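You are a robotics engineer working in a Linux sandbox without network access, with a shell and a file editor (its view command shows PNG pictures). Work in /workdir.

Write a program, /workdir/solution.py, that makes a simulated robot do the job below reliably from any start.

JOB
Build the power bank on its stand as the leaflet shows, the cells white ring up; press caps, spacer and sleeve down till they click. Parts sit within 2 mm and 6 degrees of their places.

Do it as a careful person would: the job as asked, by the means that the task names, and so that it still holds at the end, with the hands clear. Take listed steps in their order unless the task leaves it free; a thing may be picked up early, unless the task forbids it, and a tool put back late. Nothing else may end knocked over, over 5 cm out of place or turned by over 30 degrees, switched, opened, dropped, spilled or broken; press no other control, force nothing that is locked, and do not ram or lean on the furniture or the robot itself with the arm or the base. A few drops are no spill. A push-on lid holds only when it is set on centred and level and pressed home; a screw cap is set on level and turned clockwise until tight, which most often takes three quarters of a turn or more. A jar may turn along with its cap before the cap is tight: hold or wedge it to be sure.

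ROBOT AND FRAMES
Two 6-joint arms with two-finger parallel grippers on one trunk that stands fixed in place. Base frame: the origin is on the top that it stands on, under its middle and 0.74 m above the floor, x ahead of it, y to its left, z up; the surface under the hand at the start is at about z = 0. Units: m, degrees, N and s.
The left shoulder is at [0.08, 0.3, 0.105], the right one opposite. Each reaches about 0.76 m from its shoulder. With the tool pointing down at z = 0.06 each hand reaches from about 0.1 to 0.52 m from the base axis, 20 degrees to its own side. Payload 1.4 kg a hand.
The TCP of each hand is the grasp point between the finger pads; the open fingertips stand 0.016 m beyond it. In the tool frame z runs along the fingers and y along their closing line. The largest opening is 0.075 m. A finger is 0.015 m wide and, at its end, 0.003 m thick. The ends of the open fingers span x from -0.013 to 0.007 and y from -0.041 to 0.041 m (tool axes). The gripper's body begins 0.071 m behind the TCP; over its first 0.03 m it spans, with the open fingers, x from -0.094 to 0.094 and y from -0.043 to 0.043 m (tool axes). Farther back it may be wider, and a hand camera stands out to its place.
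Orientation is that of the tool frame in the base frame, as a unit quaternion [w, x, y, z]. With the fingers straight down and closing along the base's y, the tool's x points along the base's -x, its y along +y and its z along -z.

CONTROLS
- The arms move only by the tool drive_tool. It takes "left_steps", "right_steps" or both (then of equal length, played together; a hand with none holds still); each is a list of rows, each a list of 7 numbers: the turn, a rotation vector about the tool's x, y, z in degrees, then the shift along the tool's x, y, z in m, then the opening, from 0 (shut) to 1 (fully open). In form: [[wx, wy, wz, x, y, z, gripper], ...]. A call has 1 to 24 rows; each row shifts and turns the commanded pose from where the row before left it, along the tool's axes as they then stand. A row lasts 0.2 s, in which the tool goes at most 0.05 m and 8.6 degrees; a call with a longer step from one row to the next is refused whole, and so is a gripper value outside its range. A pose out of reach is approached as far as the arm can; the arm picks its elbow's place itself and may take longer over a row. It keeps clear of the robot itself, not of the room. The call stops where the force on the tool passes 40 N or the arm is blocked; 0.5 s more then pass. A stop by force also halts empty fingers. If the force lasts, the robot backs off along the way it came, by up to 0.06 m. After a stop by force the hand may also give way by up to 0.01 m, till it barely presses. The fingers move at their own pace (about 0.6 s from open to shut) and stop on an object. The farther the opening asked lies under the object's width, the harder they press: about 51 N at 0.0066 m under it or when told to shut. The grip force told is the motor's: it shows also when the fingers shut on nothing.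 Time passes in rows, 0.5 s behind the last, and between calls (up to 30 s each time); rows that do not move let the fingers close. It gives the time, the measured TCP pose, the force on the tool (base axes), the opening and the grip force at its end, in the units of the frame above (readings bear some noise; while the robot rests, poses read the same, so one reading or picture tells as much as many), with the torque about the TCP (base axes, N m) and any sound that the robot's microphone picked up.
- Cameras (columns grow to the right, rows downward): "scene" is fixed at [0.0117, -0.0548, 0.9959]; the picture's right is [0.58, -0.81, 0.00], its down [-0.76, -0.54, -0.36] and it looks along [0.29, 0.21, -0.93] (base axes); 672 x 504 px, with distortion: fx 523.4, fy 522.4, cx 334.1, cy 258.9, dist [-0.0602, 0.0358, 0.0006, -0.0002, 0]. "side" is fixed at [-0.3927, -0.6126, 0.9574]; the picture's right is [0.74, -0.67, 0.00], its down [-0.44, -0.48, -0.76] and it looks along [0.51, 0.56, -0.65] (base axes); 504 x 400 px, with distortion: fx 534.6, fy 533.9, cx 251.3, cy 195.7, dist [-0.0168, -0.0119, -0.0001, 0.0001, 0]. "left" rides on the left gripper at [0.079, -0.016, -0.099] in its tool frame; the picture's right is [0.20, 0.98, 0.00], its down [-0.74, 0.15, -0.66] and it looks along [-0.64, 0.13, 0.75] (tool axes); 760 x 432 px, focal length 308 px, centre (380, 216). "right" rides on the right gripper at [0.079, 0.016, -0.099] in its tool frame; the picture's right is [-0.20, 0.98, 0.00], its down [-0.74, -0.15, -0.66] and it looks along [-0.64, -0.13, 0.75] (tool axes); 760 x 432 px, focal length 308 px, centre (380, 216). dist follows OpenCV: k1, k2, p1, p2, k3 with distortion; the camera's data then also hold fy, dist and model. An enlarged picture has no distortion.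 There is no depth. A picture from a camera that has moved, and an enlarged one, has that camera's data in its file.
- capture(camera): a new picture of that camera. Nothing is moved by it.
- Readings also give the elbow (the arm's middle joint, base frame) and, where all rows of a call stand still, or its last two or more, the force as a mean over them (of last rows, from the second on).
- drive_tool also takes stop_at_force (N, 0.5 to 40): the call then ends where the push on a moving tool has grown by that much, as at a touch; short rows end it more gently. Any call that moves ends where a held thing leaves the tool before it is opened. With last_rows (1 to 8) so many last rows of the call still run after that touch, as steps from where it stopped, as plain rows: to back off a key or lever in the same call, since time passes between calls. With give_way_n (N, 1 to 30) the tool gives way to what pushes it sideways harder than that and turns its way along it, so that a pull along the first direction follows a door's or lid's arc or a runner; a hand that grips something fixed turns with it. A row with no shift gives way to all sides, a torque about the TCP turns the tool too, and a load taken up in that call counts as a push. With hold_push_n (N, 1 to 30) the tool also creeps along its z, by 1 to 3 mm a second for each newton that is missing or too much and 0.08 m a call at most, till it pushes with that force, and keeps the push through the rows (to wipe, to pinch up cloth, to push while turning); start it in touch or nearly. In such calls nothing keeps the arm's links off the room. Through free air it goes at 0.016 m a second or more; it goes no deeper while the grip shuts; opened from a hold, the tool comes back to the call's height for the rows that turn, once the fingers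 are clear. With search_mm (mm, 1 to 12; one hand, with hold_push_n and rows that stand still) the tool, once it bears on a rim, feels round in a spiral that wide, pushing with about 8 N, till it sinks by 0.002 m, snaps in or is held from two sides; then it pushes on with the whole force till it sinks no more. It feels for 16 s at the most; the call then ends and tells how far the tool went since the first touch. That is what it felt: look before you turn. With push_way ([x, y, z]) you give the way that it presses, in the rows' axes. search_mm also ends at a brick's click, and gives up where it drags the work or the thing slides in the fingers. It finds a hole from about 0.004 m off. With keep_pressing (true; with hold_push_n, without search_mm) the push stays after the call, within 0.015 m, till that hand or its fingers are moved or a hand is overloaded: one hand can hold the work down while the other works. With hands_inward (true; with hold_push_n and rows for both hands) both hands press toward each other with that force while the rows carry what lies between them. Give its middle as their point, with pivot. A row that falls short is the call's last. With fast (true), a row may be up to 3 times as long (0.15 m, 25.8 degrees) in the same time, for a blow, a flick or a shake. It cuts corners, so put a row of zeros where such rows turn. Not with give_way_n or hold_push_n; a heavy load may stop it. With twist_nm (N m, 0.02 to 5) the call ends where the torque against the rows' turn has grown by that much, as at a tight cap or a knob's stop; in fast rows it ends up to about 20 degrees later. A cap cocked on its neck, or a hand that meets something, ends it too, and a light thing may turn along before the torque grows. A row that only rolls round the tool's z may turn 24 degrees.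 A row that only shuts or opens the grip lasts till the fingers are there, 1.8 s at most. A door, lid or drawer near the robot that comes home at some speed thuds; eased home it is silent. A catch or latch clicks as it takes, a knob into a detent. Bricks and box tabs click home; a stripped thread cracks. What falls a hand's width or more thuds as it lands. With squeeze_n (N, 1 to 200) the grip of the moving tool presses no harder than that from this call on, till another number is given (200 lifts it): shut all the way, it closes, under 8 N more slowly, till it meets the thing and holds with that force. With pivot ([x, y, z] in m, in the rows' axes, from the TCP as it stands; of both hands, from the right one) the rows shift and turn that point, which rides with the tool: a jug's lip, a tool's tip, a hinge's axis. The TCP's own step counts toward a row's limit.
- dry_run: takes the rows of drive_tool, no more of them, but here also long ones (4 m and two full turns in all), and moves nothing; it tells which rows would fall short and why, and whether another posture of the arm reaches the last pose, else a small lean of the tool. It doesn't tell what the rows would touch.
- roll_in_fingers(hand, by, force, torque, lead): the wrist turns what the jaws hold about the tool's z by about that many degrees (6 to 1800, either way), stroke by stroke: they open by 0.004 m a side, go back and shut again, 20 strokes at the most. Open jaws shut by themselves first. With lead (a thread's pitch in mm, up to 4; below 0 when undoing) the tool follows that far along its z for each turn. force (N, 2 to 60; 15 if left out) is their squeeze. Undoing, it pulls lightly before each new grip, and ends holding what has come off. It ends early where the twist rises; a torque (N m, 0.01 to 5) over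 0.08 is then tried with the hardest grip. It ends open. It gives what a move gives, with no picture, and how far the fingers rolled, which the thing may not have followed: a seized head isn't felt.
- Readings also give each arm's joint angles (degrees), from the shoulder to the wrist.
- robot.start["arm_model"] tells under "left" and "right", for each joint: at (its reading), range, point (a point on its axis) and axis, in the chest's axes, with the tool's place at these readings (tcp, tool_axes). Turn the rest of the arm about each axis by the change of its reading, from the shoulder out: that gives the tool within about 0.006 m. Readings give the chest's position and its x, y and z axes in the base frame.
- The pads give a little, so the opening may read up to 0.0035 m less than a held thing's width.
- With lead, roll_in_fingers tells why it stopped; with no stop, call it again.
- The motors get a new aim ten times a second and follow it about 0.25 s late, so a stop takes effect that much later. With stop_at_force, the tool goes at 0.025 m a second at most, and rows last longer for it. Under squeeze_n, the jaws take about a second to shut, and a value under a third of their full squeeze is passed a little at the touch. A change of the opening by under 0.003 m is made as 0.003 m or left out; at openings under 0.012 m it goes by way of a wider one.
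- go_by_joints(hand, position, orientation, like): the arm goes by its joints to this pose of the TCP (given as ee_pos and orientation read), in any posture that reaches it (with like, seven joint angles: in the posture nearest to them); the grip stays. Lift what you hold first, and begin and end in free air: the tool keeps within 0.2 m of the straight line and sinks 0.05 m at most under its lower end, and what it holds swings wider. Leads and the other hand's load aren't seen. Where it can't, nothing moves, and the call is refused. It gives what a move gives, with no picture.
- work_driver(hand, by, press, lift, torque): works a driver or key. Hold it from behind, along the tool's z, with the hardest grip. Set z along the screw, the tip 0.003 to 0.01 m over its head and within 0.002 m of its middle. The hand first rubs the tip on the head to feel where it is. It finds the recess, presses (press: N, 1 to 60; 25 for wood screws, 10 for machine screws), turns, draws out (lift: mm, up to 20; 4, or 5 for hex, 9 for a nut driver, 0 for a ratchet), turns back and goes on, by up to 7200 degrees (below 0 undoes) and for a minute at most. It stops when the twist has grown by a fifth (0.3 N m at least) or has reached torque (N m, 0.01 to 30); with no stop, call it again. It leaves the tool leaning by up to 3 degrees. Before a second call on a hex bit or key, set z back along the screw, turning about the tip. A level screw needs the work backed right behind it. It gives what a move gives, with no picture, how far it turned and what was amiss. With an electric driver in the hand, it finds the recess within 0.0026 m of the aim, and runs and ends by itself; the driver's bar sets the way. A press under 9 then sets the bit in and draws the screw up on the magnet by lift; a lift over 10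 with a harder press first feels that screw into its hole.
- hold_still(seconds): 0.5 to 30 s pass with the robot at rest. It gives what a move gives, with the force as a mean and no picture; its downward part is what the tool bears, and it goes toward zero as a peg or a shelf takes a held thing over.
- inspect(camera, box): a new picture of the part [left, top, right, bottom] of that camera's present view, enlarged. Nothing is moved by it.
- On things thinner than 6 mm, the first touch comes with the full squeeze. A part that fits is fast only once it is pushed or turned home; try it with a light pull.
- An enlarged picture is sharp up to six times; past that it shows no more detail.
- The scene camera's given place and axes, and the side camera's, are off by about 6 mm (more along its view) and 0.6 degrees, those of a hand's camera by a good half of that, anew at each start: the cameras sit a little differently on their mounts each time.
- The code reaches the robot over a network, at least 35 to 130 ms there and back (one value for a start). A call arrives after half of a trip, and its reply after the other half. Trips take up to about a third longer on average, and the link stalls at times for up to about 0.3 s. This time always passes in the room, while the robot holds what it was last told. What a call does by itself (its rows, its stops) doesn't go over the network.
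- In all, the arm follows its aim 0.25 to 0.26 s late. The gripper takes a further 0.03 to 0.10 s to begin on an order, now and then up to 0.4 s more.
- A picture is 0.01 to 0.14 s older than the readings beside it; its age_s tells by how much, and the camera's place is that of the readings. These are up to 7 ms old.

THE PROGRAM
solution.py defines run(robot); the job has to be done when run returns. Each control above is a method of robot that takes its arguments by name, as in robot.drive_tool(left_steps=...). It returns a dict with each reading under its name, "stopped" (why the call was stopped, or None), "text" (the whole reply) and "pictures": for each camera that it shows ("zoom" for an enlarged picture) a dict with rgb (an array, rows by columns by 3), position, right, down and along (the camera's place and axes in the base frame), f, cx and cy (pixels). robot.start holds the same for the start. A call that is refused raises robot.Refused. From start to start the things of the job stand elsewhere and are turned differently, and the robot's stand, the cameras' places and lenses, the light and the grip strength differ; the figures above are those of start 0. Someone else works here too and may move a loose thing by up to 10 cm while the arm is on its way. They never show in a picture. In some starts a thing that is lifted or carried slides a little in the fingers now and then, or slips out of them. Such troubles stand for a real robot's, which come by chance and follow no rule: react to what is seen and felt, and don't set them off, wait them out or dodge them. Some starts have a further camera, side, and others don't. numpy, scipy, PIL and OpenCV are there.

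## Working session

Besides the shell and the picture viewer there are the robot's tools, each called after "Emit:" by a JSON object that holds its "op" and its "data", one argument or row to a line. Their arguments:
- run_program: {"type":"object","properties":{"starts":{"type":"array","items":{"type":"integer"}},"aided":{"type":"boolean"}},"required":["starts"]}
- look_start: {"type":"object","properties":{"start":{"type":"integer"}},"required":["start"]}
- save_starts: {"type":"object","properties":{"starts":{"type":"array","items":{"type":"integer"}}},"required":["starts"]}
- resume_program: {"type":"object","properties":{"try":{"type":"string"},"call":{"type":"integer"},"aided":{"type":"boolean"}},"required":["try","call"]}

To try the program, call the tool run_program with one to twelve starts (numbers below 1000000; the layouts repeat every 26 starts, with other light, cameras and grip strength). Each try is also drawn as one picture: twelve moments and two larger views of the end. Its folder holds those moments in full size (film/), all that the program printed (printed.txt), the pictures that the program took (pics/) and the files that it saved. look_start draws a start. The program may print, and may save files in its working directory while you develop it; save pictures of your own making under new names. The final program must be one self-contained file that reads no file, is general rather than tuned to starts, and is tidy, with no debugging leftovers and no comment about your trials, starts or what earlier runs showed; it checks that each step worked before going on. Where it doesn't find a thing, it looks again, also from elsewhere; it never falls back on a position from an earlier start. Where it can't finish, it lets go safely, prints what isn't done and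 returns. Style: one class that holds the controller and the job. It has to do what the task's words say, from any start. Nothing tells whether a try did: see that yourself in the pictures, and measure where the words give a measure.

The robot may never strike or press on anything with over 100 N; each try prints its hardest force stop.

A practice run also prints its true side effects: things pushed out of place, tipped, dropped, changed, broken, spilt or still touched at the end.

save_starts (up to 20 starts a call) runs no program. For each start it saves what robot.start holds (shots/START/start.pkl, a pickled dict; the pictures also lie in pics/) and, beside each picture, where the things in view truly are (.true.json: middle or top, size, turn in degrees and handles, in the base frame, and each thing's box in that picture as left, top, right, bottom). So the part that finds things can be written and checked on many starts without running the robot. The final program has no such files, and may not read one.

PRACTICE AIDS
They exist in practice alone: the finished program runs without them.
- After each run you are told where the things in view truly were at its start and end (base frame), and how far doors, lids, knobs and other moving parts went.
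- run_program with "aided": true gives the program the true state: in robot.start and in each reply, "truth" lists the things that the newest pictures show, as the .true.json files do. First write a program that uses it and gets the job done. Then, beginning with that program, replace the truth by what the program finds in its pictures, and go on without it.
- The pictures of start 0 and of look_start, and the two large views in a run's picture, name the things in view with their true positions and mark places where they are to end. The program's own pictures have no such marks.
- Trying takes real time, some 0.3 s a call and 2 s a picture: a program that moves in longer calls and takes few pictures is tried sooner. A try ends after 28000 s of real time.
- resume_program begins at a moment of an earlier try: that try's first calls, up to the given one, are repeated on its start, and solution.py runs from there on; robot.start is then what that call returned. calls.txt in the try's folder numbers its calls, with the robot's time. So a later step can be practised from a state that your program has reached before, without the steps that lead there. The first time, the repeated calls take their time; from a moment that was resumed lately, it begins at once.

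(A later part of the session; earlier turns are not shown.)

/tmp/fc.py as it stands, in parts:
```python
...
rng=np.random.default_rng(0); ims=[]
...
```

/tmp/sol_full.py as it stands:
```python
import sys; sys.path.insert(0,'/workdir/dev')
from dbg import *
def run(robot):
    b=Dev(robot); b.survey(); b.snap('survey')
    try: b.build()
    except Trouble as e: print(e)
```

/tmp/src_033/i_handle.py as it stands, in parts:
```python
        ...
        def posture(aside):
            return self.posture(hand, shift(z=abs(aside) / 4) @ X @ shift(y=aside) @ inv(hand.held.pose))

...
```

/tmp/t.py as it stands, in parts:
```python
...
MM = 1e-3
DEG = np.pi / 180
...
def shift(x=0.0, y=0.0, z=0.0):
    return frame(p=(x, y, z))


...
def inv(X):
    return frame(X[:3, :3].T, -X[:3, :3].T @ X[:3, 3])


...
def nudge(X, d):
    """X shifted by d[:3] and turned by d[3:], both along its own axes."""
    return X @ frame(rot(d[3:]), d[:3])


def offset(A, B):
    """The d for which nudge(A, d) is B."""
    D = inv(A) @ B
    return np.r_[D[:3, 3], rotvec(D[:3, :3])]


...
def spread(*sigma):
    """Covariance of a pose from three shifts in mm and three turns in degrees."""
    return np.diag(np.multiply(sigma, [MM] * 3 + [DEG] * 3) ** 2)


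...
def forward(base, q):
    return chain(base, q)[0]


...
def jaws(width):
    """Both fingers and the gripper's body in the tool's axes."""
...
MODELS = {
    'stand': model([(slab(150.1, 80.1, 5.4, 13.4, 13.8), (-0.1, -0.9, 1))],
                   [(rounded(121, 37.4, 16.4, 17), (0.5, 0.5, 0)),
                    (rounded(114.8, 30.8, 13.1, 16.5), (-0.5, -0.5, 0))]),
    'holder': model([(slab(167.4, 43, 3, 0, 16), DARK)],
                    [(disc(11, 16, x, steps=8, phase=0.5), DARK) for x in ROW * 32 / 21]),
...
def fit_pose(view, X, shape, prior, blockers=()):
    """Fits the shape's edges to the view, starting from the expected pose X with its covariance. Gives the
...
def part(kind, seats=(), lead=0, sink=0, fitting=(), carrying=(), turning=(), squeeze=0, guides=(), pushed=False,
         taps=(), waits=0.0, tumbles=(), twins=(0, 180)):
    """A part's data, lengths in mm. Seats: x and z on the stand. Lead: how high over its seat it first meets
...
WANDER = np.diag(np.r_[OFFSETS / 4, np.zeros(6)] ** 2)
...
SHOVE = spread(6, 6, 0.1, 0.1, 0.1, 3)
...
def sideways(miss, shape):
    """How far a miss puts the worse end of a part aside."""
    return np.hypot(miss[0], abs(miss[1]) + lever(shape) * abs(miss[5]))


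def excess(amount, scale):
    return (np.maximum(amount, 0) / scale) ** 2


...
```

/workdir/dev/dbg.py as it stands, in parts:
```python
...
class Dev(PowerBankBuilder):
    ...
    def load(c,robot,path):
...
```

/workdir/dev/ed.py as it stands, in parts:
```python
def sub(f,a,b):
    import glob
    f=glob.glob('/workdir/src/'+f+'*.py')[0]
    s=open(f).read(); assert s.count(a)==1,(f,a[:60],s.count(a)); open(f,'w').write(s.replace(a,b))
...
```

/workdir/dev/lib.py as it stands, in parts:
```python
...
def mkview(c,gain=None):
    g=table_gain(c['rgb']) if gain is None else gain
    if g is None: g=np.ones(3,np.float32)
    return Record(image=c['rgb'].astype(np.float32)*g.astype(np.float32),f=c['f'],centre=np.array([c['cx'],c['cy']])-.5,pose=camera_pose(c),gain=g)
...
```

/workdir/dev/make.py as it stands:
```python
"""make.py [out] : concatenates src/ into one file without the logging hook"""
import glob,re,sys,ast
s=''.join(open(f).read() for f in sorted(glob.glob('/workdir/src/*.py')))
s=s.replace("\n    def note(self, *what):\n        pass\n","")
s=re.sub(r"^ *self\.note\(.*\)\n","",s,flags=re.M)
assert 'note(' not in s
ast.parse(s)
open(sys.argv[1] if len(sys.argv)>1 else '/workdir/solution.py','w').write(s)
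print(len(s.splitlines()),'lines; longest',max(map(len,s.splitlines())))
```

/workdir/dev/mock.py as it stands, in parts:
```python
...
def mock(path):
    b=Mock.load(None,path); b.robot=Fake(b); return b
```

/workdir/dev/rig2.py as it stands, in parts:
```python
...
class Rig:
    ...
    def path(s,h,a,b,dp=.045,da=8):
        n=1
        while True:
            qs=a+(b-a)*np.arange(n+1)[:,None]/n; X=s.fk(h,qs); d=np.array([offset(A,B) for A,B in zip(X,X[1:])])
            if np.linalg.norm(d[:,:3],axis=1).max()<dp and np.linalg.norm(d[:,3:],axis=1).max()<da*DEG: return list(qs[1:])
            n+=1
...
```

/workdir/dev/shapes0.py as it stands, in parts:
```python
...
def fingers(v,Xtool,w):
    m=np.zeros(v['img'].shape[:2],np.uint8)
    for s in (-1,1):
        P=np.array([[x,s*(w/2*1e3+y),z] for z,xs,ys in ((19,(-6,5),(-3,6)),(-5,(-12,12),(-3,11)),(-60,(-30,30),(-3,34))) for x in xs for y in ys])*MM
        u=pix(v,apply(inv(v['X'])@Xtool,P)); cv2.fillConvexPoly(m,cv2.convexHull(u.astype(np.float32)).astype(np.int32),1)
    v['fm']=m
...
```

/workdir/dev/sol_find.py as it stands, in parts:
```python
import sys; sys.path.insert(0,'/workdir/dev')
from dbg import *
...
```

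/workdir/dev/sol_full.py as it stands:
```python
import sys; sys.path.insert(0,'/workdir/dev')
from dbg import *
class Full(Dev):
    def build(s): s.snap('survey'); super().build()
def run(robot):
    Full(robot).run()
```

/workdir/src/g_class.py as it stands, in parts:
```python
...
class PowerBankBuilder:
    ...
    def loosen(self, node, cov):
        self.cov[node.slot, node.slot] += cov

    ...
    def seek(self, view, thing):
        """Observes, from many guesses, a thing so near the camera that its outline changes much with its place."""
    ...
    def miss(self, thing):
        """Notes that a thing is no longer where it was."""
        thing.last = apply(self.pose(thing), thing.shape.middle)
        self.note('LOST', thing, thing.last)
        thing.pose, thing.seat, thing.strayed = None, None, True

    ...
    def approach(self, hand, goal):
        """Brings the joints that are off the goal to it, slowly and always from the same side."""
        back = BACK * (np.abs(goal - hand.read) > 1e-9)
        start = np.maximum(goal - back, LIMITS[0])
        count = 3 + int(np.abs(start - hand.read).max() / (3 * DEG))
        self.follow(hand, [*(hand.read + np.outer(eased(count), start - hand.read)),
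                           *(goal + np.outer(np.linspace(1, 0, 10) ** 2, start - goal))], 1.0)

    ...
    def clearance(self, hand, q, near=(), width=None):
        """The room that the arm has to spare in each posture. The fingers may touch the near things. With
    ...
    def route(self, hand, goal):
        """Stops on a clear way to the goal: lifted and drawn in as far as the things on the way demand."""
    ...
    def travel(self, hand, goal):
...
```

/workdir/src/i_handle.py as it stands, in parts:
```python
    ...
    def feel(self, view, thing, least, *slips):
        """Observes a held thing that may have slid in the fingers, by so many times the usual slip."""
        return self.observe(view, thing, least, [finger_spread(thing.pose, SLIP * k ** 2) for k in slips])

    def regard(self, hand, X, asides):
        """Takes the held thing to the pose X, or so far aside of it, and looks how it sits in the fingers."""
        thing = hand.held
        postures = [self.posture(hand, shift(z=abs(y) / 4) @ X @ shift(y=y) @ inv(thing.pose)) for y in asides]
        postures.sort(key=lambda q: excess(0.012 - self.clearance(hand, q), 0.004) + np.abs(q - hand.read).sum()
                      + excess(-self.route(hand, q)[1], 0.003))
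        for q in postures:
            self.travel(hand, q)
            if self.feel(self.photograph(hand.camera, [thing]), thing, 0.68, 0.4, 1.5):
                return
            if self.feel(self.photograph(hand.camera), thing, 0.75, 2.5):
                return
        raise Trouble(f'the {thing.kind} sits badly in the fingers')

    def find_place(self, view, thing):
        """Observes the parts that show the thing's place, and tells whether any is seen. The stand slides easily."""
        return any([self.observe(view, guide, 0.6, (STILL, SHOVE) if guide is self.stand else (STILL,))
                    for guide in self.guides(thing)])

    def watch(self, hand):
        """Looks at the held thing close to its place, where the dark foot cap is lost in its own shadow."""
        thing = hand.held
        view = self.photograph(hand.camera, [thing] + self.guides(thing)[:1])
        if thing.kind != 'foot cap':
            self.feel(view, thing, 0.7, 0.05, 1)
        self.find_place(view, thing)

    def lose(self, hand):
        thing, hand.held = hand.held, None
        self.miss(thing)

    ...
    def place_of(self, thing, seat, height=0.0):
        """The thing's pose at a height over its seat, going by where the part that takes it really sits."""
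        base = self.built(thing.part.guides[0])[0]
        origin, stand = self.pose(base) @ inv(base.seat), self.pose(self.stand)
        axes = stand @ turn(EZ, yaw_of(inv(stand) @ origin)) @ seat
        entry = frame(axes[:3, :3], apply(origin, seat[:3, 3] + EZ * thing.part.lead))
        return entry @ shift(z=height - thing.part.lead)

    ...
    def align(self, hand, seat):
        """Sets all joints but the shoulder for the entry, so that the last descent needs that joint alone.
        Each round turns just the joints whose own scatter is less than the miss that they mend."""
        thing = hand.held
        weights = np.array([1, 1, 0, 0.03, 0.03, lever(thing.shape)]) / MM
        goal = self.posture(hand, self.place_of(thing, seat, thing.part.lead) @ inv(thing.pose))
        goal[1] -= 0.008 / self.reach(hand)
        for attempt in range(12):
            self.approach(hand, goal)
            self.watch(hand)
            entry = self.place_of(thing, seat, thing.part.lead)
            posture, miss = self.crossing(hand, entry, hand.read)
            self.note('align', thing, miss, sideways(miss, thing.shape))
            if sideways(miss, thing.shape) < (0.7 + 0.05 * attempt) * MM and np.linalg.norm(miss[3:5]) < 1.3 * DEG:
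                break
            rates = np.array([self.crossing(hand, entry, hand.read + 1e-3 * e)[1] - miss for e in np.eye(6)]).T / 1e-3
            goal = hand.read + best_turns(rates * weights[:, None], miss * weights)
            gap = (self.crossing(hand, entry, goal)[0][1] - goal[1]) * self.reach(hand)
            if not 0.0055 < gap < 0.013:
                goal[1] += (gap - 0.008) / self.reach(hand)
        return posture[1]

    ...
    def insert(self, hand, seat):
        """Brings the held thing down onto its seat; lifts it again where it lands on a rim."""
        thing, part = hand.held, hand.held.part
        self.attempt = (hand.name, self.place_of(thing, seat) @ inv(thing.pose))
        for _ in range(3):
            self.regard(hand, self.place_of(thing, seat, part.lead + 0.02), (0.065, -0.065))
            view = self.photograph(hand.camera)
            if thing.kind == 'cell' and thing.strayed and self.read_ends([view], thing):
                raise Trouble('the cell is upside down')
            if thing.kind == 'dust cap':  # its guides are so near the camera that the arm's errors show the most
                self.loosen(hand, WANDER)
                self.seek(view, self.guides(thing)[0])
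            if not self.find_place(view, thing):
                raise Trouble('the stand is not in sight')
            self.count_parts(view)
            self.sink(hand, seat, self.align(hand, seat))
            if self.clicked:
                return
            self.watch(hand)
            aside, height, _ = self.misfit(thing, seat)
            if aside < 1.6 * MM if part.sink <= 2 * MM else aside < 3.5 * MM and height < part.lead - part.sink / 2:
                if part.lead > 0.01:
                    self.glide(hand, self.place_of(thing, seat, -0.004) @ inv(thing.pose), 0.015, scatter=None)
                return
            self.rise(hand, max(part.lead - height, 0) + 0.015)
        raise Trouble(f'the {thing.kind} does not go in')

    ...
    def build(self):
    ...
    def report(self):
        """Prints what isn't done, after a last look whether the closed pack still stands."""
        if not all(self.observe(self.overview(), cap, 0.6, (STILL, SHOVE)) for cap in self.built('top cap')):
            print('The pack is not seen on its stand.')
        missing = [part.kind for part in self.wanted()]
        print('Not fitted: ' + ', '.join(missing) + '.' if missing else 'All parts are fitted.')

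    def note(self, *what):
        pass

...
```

View /workdir/v/a.png

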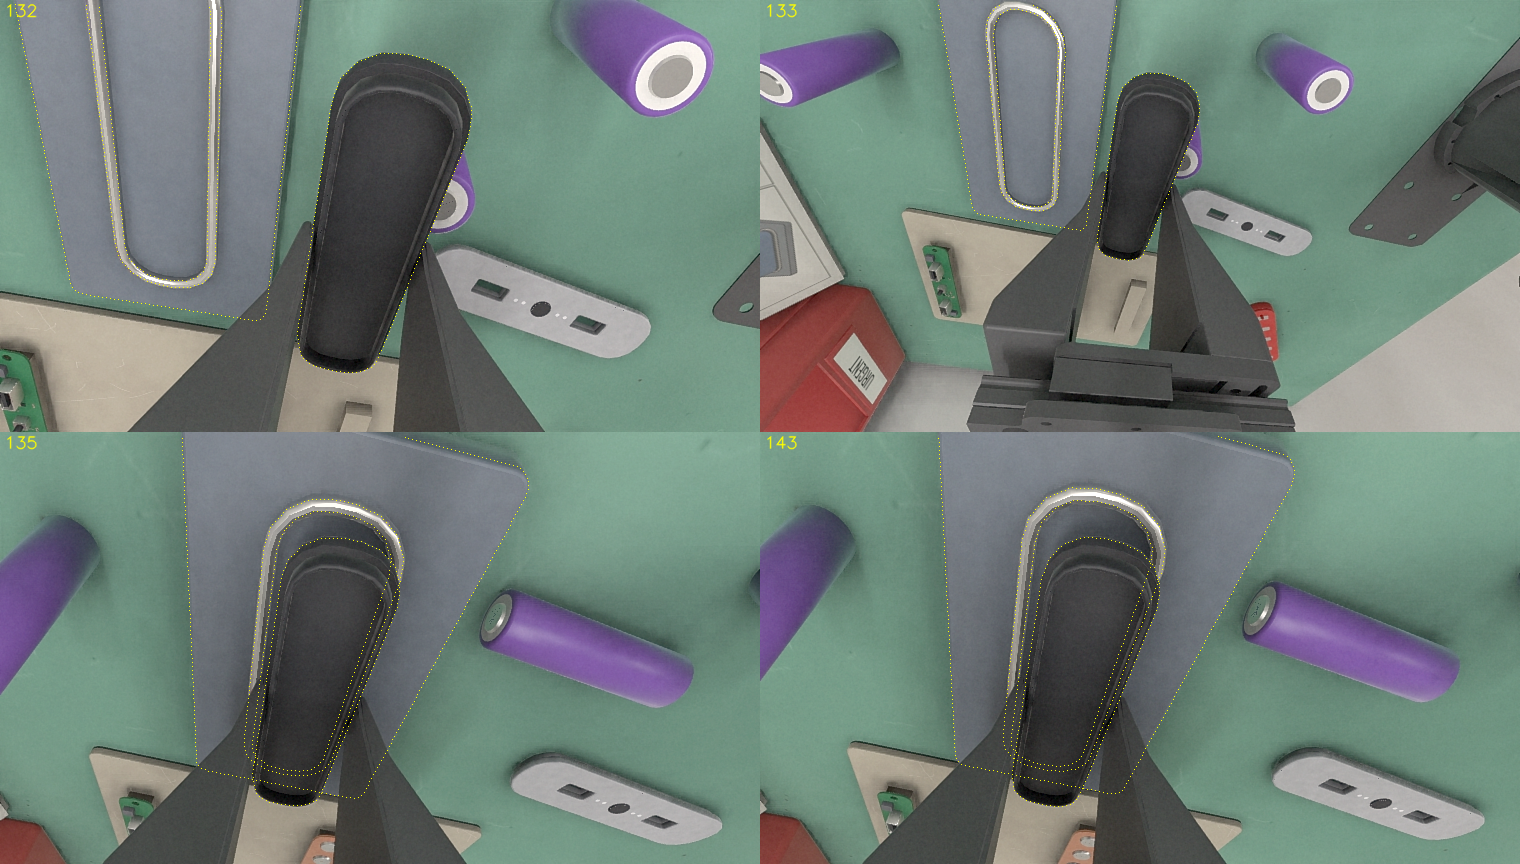

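```bash
cd /workdir; python3 - <<'E'
import glob,re,collections,numpy as np
R=collections.defaultdict(list)
for f in sorted(glob.glob('/workdir/runs/06[357]_start*/log.txt')):
    L=[l for l in open(f,errors='ignore') if re.match(r'\d+ (observe|align|width)',l)]
    for i,l in enumerate(L):
        m=re.match(r'(\d+) align (.*?) \[',l)
        if not m: continue
        G=[x for x in L[max(0,i-14):i] if x.split()[0]==m.group(1)]
        best=collections.OrderedDict()
        for x in G:
            mm=re.match(r'\d+ observe (.*?) (?:left|right) f\d+ \w+ (?:m([\d.]+))?',x)
            if mm and (mm.group(1)!=m.group(2) or mm.group(1)=='cell'): best[mm.group(1)]=max(best.get(mm.group(1),0),float(mm.group(2) or 0))
        R[m.group(2)].append(max(best.values(),default=0))
        if R[m.group(2)][-1]<.62: print(f[14:27],l.strip()[:80],dict(best))
for k,v in sorted(R.items()): print(k,len(v),np.round(np.percentile(v,[0,5,25,50]),2))
E
awk '/PLAN foot cap/{f=1} f' runs/067_start223/log.txt | grep -av "   mv\|TEXT" | cut -c1-130 | head -42
```

```text
067_start191/ 659 align dust cap [-0.77 -1.30 0.00 0.25 0.07 0.03] 1.51 {'top cap': 0, 'sleeve': 0.41}
board 50 [0.95 0.97 0.99 1.  ]
bridge 75 [0.64 0.73 0.82 0.89]
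cell 278 [0.8  0.9  0.97 1.  ]
dust cap 89 [0.41 0.77 0.95 1.  ]
foot cap 54 [0.72 0.76 0.8  0.84]
plate 54 [0.72 0.73 0.79 0.85]
sleeve 70 [0.74 0.85 0.98 1.  ]
spacer 51 [0.69 0.74 0.78 0.82]
top cap 46 [0.78 0.82 0.92 0.95]
108 PLAN foot cap [255 533 13] tilt 0 left w29 skew [0 0] tip [0 0 3] lean -0 roll -0 cost 0.0 seat 0/1
108 route right 0.0 [0 -7 13 -60 -8 13 -60 -8 13]
110 route left 0.0 [-0 -8 12 57 16 9 57 16 9]
113 observe foot cap left f307 OK m1.00 s1.00 [1.2 -1.7 1.9 -0.2 -0.2 0.3]
115 observe foot cap left f550 OK m1.00 s1.00 [-1.3 -1.0 0.4 0.0 0.2 -0.2]
116 lowered [0.86 -0.99 -1.18 0.06 -0.41 0.22]
117 lowered [1.05 0.01 0.28 -0.25 -0.13 0.02]
118 width foot cap 28.40
119 route left 0.0 [56 17 12 26 -6 26 26 -5 32]
121 observe foot cap left f525 OK m0.97 s0.78 [-0.9 0.1 0.7 1.3 8.0 0.4]
122 observe stand left f307 OK m0.85 s0.79 [0.2 3.9 -3.1 0.9 -0.3 -0.2]
122 observe stand left f307 OK m0.85 s0.79 [0.2 3.9 -3.1 0.9 -0.2 -0.3]
124 observe stand left f433 OK m0.80 s0.50 [0.4 -4.4 -0.1 -0.4 -0.3 0.3]
124 observe stand left f433 OK m0.75 s0.50 [0.4 -4.4 -0.2 -0.0 -0.2 0.3]
124 align foot cap [-1.23 4.92 -0.00 0.70 0.49 -0.23] 5.26
126 observe stand left f433 OK m0.76 s0.51 [-0.6 -0.7 0.1 -0.3 0.1 -0.0]
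126 observe stand left f433 OK m0.74 s0.52 [-0.7 -0.7 0.1 -0.2 0.1 -0.0]
126 align foot cap [-0.06 -0.76 -0.00 -0.58 0.22 0.11] 0.85
128 observe stand left f433 OK m0.80 s0.52 [0.2 -0.1 -0.0 -0.0 -0.1 0.1]
128 observe stand left f433 OK m0.80 s0.52 [0.2 -0.1 -0.1 0.0 -0.1 0.1]
128 align foot cap [-1.33 0.73 -0.00 -0.26 0.56 0.16] 1.58
130 observe stand left f433 OK m0.81 s0.48 [0.2 -0.4 -0.0 -0.3 -0.0 0.0]
130 observe stand left f433 OK m0.80 s0.48 [0.2 -0.4 -0.0 -0.2 -0.0 0.0]
130 align foot cap [-0.48 -0.25 -0.00 -0.43 0.32 0.16] 0.61
131 misfit foot cap [-1.1 -0.2 4.5 -0.3 0.4 0.2] F [-0.2]
132 misfit foot cap [-1.0 -0.0 4.1 -0.2 0.5 0.2] F [4.3]
133 observe stand left f424 OK m0.72 s0.57 [-0.6 -0.1 -0.3 0.1 0.0 0.0]
133 observe stand left f424 OK m0.71 s0.57 [-0.7 -0.1 -0.3 0.1 0.0 0.0]
133 misfit foot cap [-0.5 0.1 4.3 -0.3 0.5 0.3] F [4.3]
137 observe stand left f481 OK m0.81 s0.64 [0.3 -0.9 1.1 -0.2 -0.1 0.0]
137 observe stand left f481 OK m0.78 s0.64 [0.2 -0.9 1.1 -0.1 -0.2 0.1]
140 observe stand left f435 OK m0.79 s0.61 [0.2 -0.8 0.4 -0.1 0.1 0.2]
140 observe stand left f435 OK m0.81 s0.61 [0.2 -0.8 0.4 -0.0 0.1 0.2]
141 lowered [0.93 0.20 0.25 0.10 0.21 0.11]
143 press 5.22 11.00 35.42
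144 press 10.45 14.60 35.79
145 press 15.67 17.30 35.11
146 press 20.89 21.60 34.46
149 fitted foot cap True True
   TRUE foot cap [0.0 -0.0 19.0] [0.014, 0.024] yaw 0.0 tilt 0
SNAP footcap1 149
149 misfit plate [172.6 35.7 -6.2 0.1 0.2 -1.7] F []
```

```bash
cd /workdir; export OMP_NUM_THREADS=1; cat >> /tmp/fc.py <<'E'
print()
for n in (135,138,140,143,146):
    j=json.load(open(f'runs/066_start223/pics/{n}_zoom.json'))
    j['rgb']=cv2.imread(f'runs/066_start223/pics/{n}_zoom.png')[...,::-1]
    v=mkview(j); B=[(inv(cam),jaws(.028),.001),(items[0][0],MODELS['foot cap'],.0005)]
    Z=inv(v.pose)@S
    F=[fit_pose(v,nudge(Z,rng.normal(size=6)*U*[8,8,8,1.5,1.5,1.5]),MODELS['stand'],spread(5,5,5,1.5,1.5,1.5),B) for k in range(20)]
    Z=max(F,key=lambda f:f.match if f else 0).pose
    print(n,*['| %d: '%dy+' '.join('%.2f@%.1f'%(f.match,offset(Z,f.pose)[1]*1e3) for f in (fit_pose(v,Z@shift(y=dy*MM),MODELS['stand'],p,B) for p in (spread(1,1,1,.4,.4,.4),spread(1,1,1,.4,.4,.4)+1.5*SHOVE))) for dy in (-6,-4,0,4,6)])
E
python3 /tmp/fc.py | tail -5; python3 - <<'E'
import glob,re,collections,numpy as np
R=collections.defaultdict(list)
for f in sorted(glob.glob('/workdir/runs/06[357]_start*/log.txt')):
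    L=[l for l in open(f,errors='ignore') if re.match(r'\d+ (observe|align|width)',l)]
    for i,l in enumerate(L):
        m=re.match(r'(\d+) align (.*?) \[',l)
        if not m: continue
        j=i-1
        while j>=0 and L[j].split()[0]==m.group(1): j-=1
        if ' f307 ' not in L[j]: continue
        G=[x for x in L[j+1:i] if ' observe '+m.group(2) not in x and '[' in x]
        if G: 
            d=np.array(G[0].split('[')[1].split(']')[0].split(),float); R[m.group(2)].append(np.hypot(*d[:2]))
for k,v in sorted(R.items()): print(k,len(v),np.round(np.percentile(v,[50,75,90,100]),2))
E
```

```text
135 | -6: 0.67@-0.1 0.70@-0.0 | -4: 0.73@-0.1 0.71@-0.0 | 0: 0.72@-0.0 0.71@-0.0 | 4: 0.70@0.0 0.71@-0.0 | 6: 0.43@1.2 0.71@-0.0
138 | -6: 0.69@-0.1 0.72@-0.0 | -4: 0.68@-0.1 0.72@-0.0 | 0: 0.72@0.0 0.72@-0.0 | 4: 0.70@0.1 0.72@-0.0 | 6: 0.43@1.2 0.72@-0.0
140 | -6: 0.71@-0.1 0.77@-0.0 | -4: 0.71@-0.1 0.77@-0.0 | 0: 0.79@-0.0 0.77@-0.0 | 4: 0.78@0.0 0.77@-0.0 | 6: 0.44@1.2 0.77@-0.0
143 | -6: 0.32@-0.8 0.73@0.0 | -4: 0.70@-0.0 0.70@0.0 | 0: 0.74@-0.0 0.70@0.0 | 4: 0.73@0.0 0.73@0.0 | 6: 0.43@1.2 0.73@0.0
146 | -6: 0.64@-0.1 0.70@0.0 | -4: 0.64@-0.0 0.70@0.0 | 0: 0.70@0.0 0.70@0.0 | 4: 0.69@0.1 0.70@0.0 | 6: 0.41@1.2 0.70@0.0
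board 18 [1.46 1.57 1.84 2.32]
bridge 21 [1.34 2.14 2.32 3.55]
cell 92 [0.89 1.41 2.   4.22]
dust cap 36 [0.84 1.42 1.76 4.25]
foot cap 18 [1.36 2.12 2.95 4.74]
plate 19 [1.58 2.1  3.03 3.75]
sleeve 18 [1.37 1.83 2.29 2.64]
spacer 18 [1.93 2.23 2.83 3.76]
top cap 18 [1.51 2.08 2.69 6.09]
```

```bash
cd /workdir; export OMP_NUM_THREADS=1; grep -n "regard(\|self.watch(" src/*.py dev/mock.py dev/sol_*.py | cut -c1-140; python3 - <<'E'
import sys; sys.path.insert(0,'/workdir/dev')
from ed import sub
s=open('/workdir/src/i_handle.py').read()
a=s.index("    def regard(self"); b=s.index("            self.travel(hand, q)\n            if self.feel(")
s=s[:a]+'''    def regard(self, hand, X):
        """Takes the held thing to one side of the pose X, higher up where there is little room on the way from
        there, and looks how it sits in the fingers."""
        thing = hand.held
        goal = self.posture(hand, X @ inv(thing.pose))

        def option(aside, up):
            q = self.posture(hand, shift(z=0.028 + up) @ X @ shift(y=aside) @ inv(thing.pose))
            room = self.clearance(hand, np.linspace(q, goal, 7)[:4]).min()
            return excess(0.012 - room, 0.004) + 30 * up, q

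        sides = [min((option(aside, up) for up in (0, 0.03, 0.06)), key=lambda o: o[0]) for aside in (0.065, -0.065)]
        sides.sort(key=lambda o: o[0] + np.abs(o[1] - hand.read).sum() + excess(-self.route(hand, o[1])[1], 0.003))
        self.note('regard', *[o[0] / 1000 for o in sides], forward(hand.base, sides[0][1])[2, 3] - forward(hand.base, goal)[2, 3])
        for _, q in sides:
'''+s[b:]
open('/workdir/src/i_handle.py','w').write(s)
sub('i',"self.regard(hand, self.place_of(thing, seat, part.lead + 0.02), (0.065, -0.065))","self.regard(hand, self.place_of(thing, seat, part.lead + 0.008))")
sub('i','''        """Looks at the held thing close to its place, where the dark foot cap is lost in its own shadow."""
''','''        """Looks at the held thing close to its place, where the dark foot cap is lost in its own shadow. Tells
        whether the place is seen, for which the arm may have to be taken as farther off than it was thought."""
''')
sub('i','''            self.feel(view, thing, 0.7, 0.05, 1)
        self.find_place(view, thing)
''','''            self.feel(view, thing, 0.7, 0.05, 1)
        if self.find_place(view, thing):
            return True
        self.loosen(hand, WANDER)
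        return self.find_place(view, thing)
''')
sub('i','''            self.approach(hand, goal)
            self.watch(hand)
''','''            self.approach(hand, goal)
            seen = self.watch(hand)
''')
sub('i','''            if sideways(miss, thing.shape) < (0.7 + 0.05 * attempt) * MM and np.linalg.norm(miss[3:5]) < 1.3 * DEG:
''','''            level = np.linalg.norm(miss[3:5]) < 1.3 * DEG
            if seen and level and sideways(miss, thing.shape) < (0.7 + 0.05 * attempt) * MM:
''')
E
cat dev/mock.py | head -60; cat dev/mall.py
```

```text
src/i_handle.py:11:    def regard(self, hand, X, asides):
src/i_handle.py:321:            self.watch(hand)
src/i_handle.py:361:            self.regard(hand, self.place_of(thing, seat, part.lead + 0.02), (0.065, -0.065))
src/i_handle.py:374:            self.watch(hand)
dev/sol_drop.py:23:                b.regard(hand,b.pose(b.stand)@seat@shift(z=.06),(0.065,-0.065)); b.true(t)
dev/sol_ledge.py:14:                b.regard(hand,b.pose(b.stand)@seat@shift(z=.06),(0.065,-0.065)); b.true(t)
from ana import *
import dbg
dbg._log[0]=open('/tmp/mock.log','w')
import inspect
exec(inspect.getsource(inverse).replace('def inverse','def inverse2').replace('0.98','0.9999'))
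class Fake:
    Refused=KeyError
    def __init__(s,b):
        s.b=b; s.n=0; s.r=dict(b.reading); s.cmd={h.name:forward(h.base,h.aim) for h in b.hands}; s.q={h.name:h.read.copy() for h in b.hands}
    def dry_run(s,**kw): return dict(text='')
    def go_by_joints(s,**kw): return dict(s.r,text='')
    def drive_tool(s,**kw):
        s.n+=1
        for h in BASES:
            rows=kw.get(h+'_steps',[]); assert len(rows)<=24
            for r in rows:
                assert np.linalg.norm(r[:3])<=8.6 and np.linalg.norm(r[3:6])<=.05 and 0<=r[6]<=1,r
                s.cmd[h]=nudge(s.cmd[h],np.r_[r[3:6],np.array(r[:3])*DEG]); c=inverse2(BASES[h],s.cmd[h])
                if not slack(c)>-1.5*DEG: LOG('OUT OF REACH',f2(c/DEG)); s.r['text']='out of reach'; s.cmd[h]=forward(BASES[h],s.q[h]); return dict(s.r)
                s.q[h]=np.clip(s.q[h],c-FRICTION,c+FRICTION); s.r['clock']+=.2
                s.r[h+'_width']=r[6]*.075 if r[6] else getattr(s.b,'expected',0)
            q=s.q[h]/DEG*SIGNS[h]+[0,0,90,0,90,0]; s.r[h+'_joint angles']=list(np.insert(q,2,0).round(1))
        s.r['text']=''; s.r['stopped']=None; return dict(s.r)
class Mock(Dev):
    def photograph(s,camera,things=()): s.robot.n+=1; return Record(camera=camera)
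    def read_label(s,v,t): pass
    def study_fingers(s,h): pass
    def press(s,hand): s.clicked=True
    def observe(s,view,thing,least=.6,moves=None): s.expect(view.camera,thing,s.relative(view.camera,thing)[0],.2,.2,.2,.2,.2,.2); return True
    def carve(s,v): pass
    def read_ends(s,v,t): return False
    def count_parts(s,v): pass
    def close_on(s,hand,thing,w,*a): s.expected=w; return super().close_on(hand,thing,w,*a)
    def snap(s,t): pass
def mock(path):
    b=Mock.load(None,path); b.robot=Fake(b); return b
from mock import *
import collections
seen={}
for p in sorted(glob.glob('runs/0[456]*/state_survey.pkl')): seen[int(p.split('start')[1].split('/')[0])%26]=p
for k in sorted(seen)[int(sys.argv[1])::2]:
    b=mock(seen[k]); N=collections.Counter(); note=b.note; C=[]
    def n(w,*a):
        N[w]+=1; note(w,*a)
        if w=='plan' and a[0].effort>10: C.append('%s %.0f'%(a[0].thing.kind,a[0].effort))
    b.note=n
    try: b.build()
    except Exception as e: print(k,repr(e)[:80])
    print(k,seen[k].split('/')[1],b.robot.n,{w:N[w] for w in('plan','WAYOUT','TROUBLE','meeting') if N[w]},C,flush=True)
```

```bash
cd /workdir; export OMP_NUM_THREADS=1; sed -i "s/    def carve(s,v): pass/    def carve(s,v): pass\n    def seek(s,v,t): pass/" dev/mock.py; sed -i "s/        if w=='plan' and a\[0\].effort>10/        if w=='regard' and (a[2]>.04 or a[0]>.001): C.append('R %s %.1f %.0f'%([h.held.kind for h in b.hands if h.held][0],a[0]*1e3,a[2]*1e3))\n        if w=='plan' and a[0].effort>10/" dev/mall.py; (python3 dev/mall.py 0 > /tmp/m0.txt 2>&1 & python3 dev/mall.py 1 > /tmp/m1.txt 2>&1; wait); cat /tmp/m0.txt /tmp/m1.txt | cut -c1-260
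```

```text
0 065_start208 306 {'plan': 15} []
2 060_start132 380 {'plan': 16} []
4 065_start134 317 {'plan': 15} []
6 059_start136 336 {'plan': 14} []
8 059_start138 326 {'plan': 14} []
10 067_start218 299 {'plan': 14} []
12 061_start116 317 {'plan': 14} []
14 061_start118 338 {'plan': 15} []
16 065_start120 312 {'plan': 14} []
18 065_start200 357 {'plan': 15} []
20 065_start124 342 {'plan': 16} []
cell: the cell does not go in
22 AttributeError("'Fake' object has no attribute 'capture'")
22 061_start74 190 {'plan': 8, 'TROUBLE': 1} []
24 065_start128 340 {'plan': 16} []
1 060_start131 335 {'plan': 14} ['R foot cap 0.9 58', 'R plate 0.9 58', 'R spacer 0.9 58']
3 060_start133 297 {'plan': 14} []
5 AttributeError("'Fake' object has no attribute 'capture'")
5 056_start135 298 {'plan': 14, 'WAYOUT': 1} ['dust cap 30']
7 061_start111 311 {'plan': 15} []
9 067_start217 339 {'plan': 14} []
11 061_start115 319 {'plan': 14} ['R foot cap 0.9 58', 'R spacer 0.9 58']
13 061_start117 333 {'plan': 14} []
15 067_start223 311 {'plan': 14} ['R foot cap 0.9 58', 'R plate 0.9 58', 'R spacer 0.9 58']
17 059_start147 314 {'plan': 14} []
19 065_start71 284 {'plan': 14} []
cell: the cell does not go in
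21 AttributeError("'Fake' object has no attribute 'capture'")
21 061_start73 195 {'plan': 9, 'TROUBLE': 1} []
23 065_start127 328 {'plan': 16} []
25 065_start207 331 {'plan': 15} []
```

```bash
cd /workdir; export OMP_NUM_THREADS=1; cat > /tmp/m21.py <<'E'
import sys; sys.path.insert(0,'/workdir/dev')
from mock import *
b=mock('runs/061_start73/state_survey.pkl')
try: b.build()
except Exception as e: print(repr(e)[:60])
E
python3 /tmp/m21.py; grep -a -B32 TROUBLE /tmp/mock.log | cut -c1-150 | head -40
```

```text
cell: the cell does not go in
AttributeError("'Fake' object has no attribute 'capture'")
159 route left 0.0 [-10 23 -2 -23 -14 24 -23 -14 24]
159 regard 0.00 2.09 27.81
159 route left 0.0 [-10 23 -2 -23 -14 24 -23 -14 24]
160    mv l 11 t195 d [-13.0 -36.8 26.0 8.4 3.7 26.2] miss [0.03 -0.00 -0.02 0.00 -0.03 0.04] F [0.8 -0.3 -0.2]
163    mv l 18 t198 d [17.5 -0.8 7.2 -5.2 3.4 17.2] miss [0.04 0.00 0.03 0.02 -0.01 -0.05] F [0.8 -0.3 -0.2]
164 align cell [-0.20 0.00 -0.00 -0.00 0.01 0.09] 0.20
165    mv l 8 t200 d [0.0 6.8 0.0 0.0 0.0 0.0] miss [0.00 0.04 0.00 0.00 0.00 0.00] F [0.8 -0.3 -0.2]
165 misfit cell [-3.7 -0.1 15.1 -0.1 3.1 0.1] F [-0.2]
166 misfit cell [-3.7 -0.1 15.1 -0.1 3.1 0.1] F [-0.2]
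167    mv l 5 t201 d [-0.0 -0.5 -4.3 4.9 -0.0 -0.0] miss [0.00 0.04 0.03 0.03 0.00 0.00] F [0.8 -0.3 -0.2]
167 route left -2.0 [-5 -9 27 11 -29 18 11 -29 18]
167 route left 0.0 [-5 -9 27 -23 -14 24 -23 -14 24]
167 regard 0.00 2.07 27.81
167 route left 0.0 [-5 -9 27 -23 -14 24 -23 -14 24]
168    mv l 5 t202 d [-17.5 -5.5 -2.9 0.3 -3.4 -17.2] miss [-0.07 -0.00 -0.02 0.00 0.07 -0.06] F [0.8 -0.3 -0.2]
171    mv l 18 t206 d [17.6 -0.8 7.2 -5.2 3.3 17.3] miss [-0.06 0.00 0.03 0.02 -0.01 0.05] F [0.8 -0.3 -0.2]
172 align cell [-0.19 -0.16 -0.00 -0.02 0.01 -0.11] 0.25
173    mv l 8 t207 d [0.0 6.8 0.0 0.0 0.0 0.0] miss [0.00 0.04 0.00 0.00 0.00 0.00] F [0.8 -0.3 -0.2]
173 misfit cell [-3.7 -0.3 15.1 -0.1 3.1 -0.1] F [-0.2]
174 misfit cell [-3.7 -0.3 15.1 -0.1 3.1 -0.1] F [-0.2]
175    mv l 5 t208 d [-0.0 -0.5 -4.3 4.9 -0.0 -0.0] miss [0.00 0.04 0.03 0.03 0.00 0.00] F [0.8 -0.3 -0.2]
175 route left -2.1 [-5 -9 27 11 -29 18 11 -29 18]
175 route left 0.0 [-5 -9 27 -23 -14 24 -23 -14 24]
175 regard 0.00 2.06 27.81
175 route left 0.0 [-5 -9 27 -23 -14 24 -23 -14 24]
176    mv l 5 t209 d [-17.4 -5.5 -2.9 0.3 -3.4 -17.3] miss [0.03 -0.00 -0.02 0.00 -0.03 0.04] F [0.8 -0.3 -0.2]
179    mv l 18 t213 d [17.5 -0.8 7.2 -5.2 3.4 17.2] miss [0.04 0.00 0.03 0.02 -0.01 -0.05] F [0.8 -0.3 -0.2]
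180 align cell [-0.20 0.00 -0.00 -0.00 0.01 0.09] 0.20
181    mv l 8 t214 d [0.0 6.8 0.0 0.0 0.0 0.0] miss [0.00 0.04 0.00 0.00 0.00 0.00] F [0.8 -0.3 -0.2]
181 misfit cell [-3.7 -0.1 15.1 -0.1 3.1 0.1] F [-0.2]
182 misfit cell [-3.7 -0.1 15.1 -0.1 3.1 0.1] F [-0.2]
183    mv l 5 t215 d [-0.0 -0.5 -4.3 4.9 -0.0 -0.0] miss [0.00 0.04 0.03 -0.07 0.00 0.00] F [0.8 -0.3 -0.2]
183 TROUBLE the cell does not go in
```

```bash
cd /workdir; python3 dev/make.py /tmp/t.py
cp dev/sol_full.py solution.py
```

```text
2731 lines; longest 120
```

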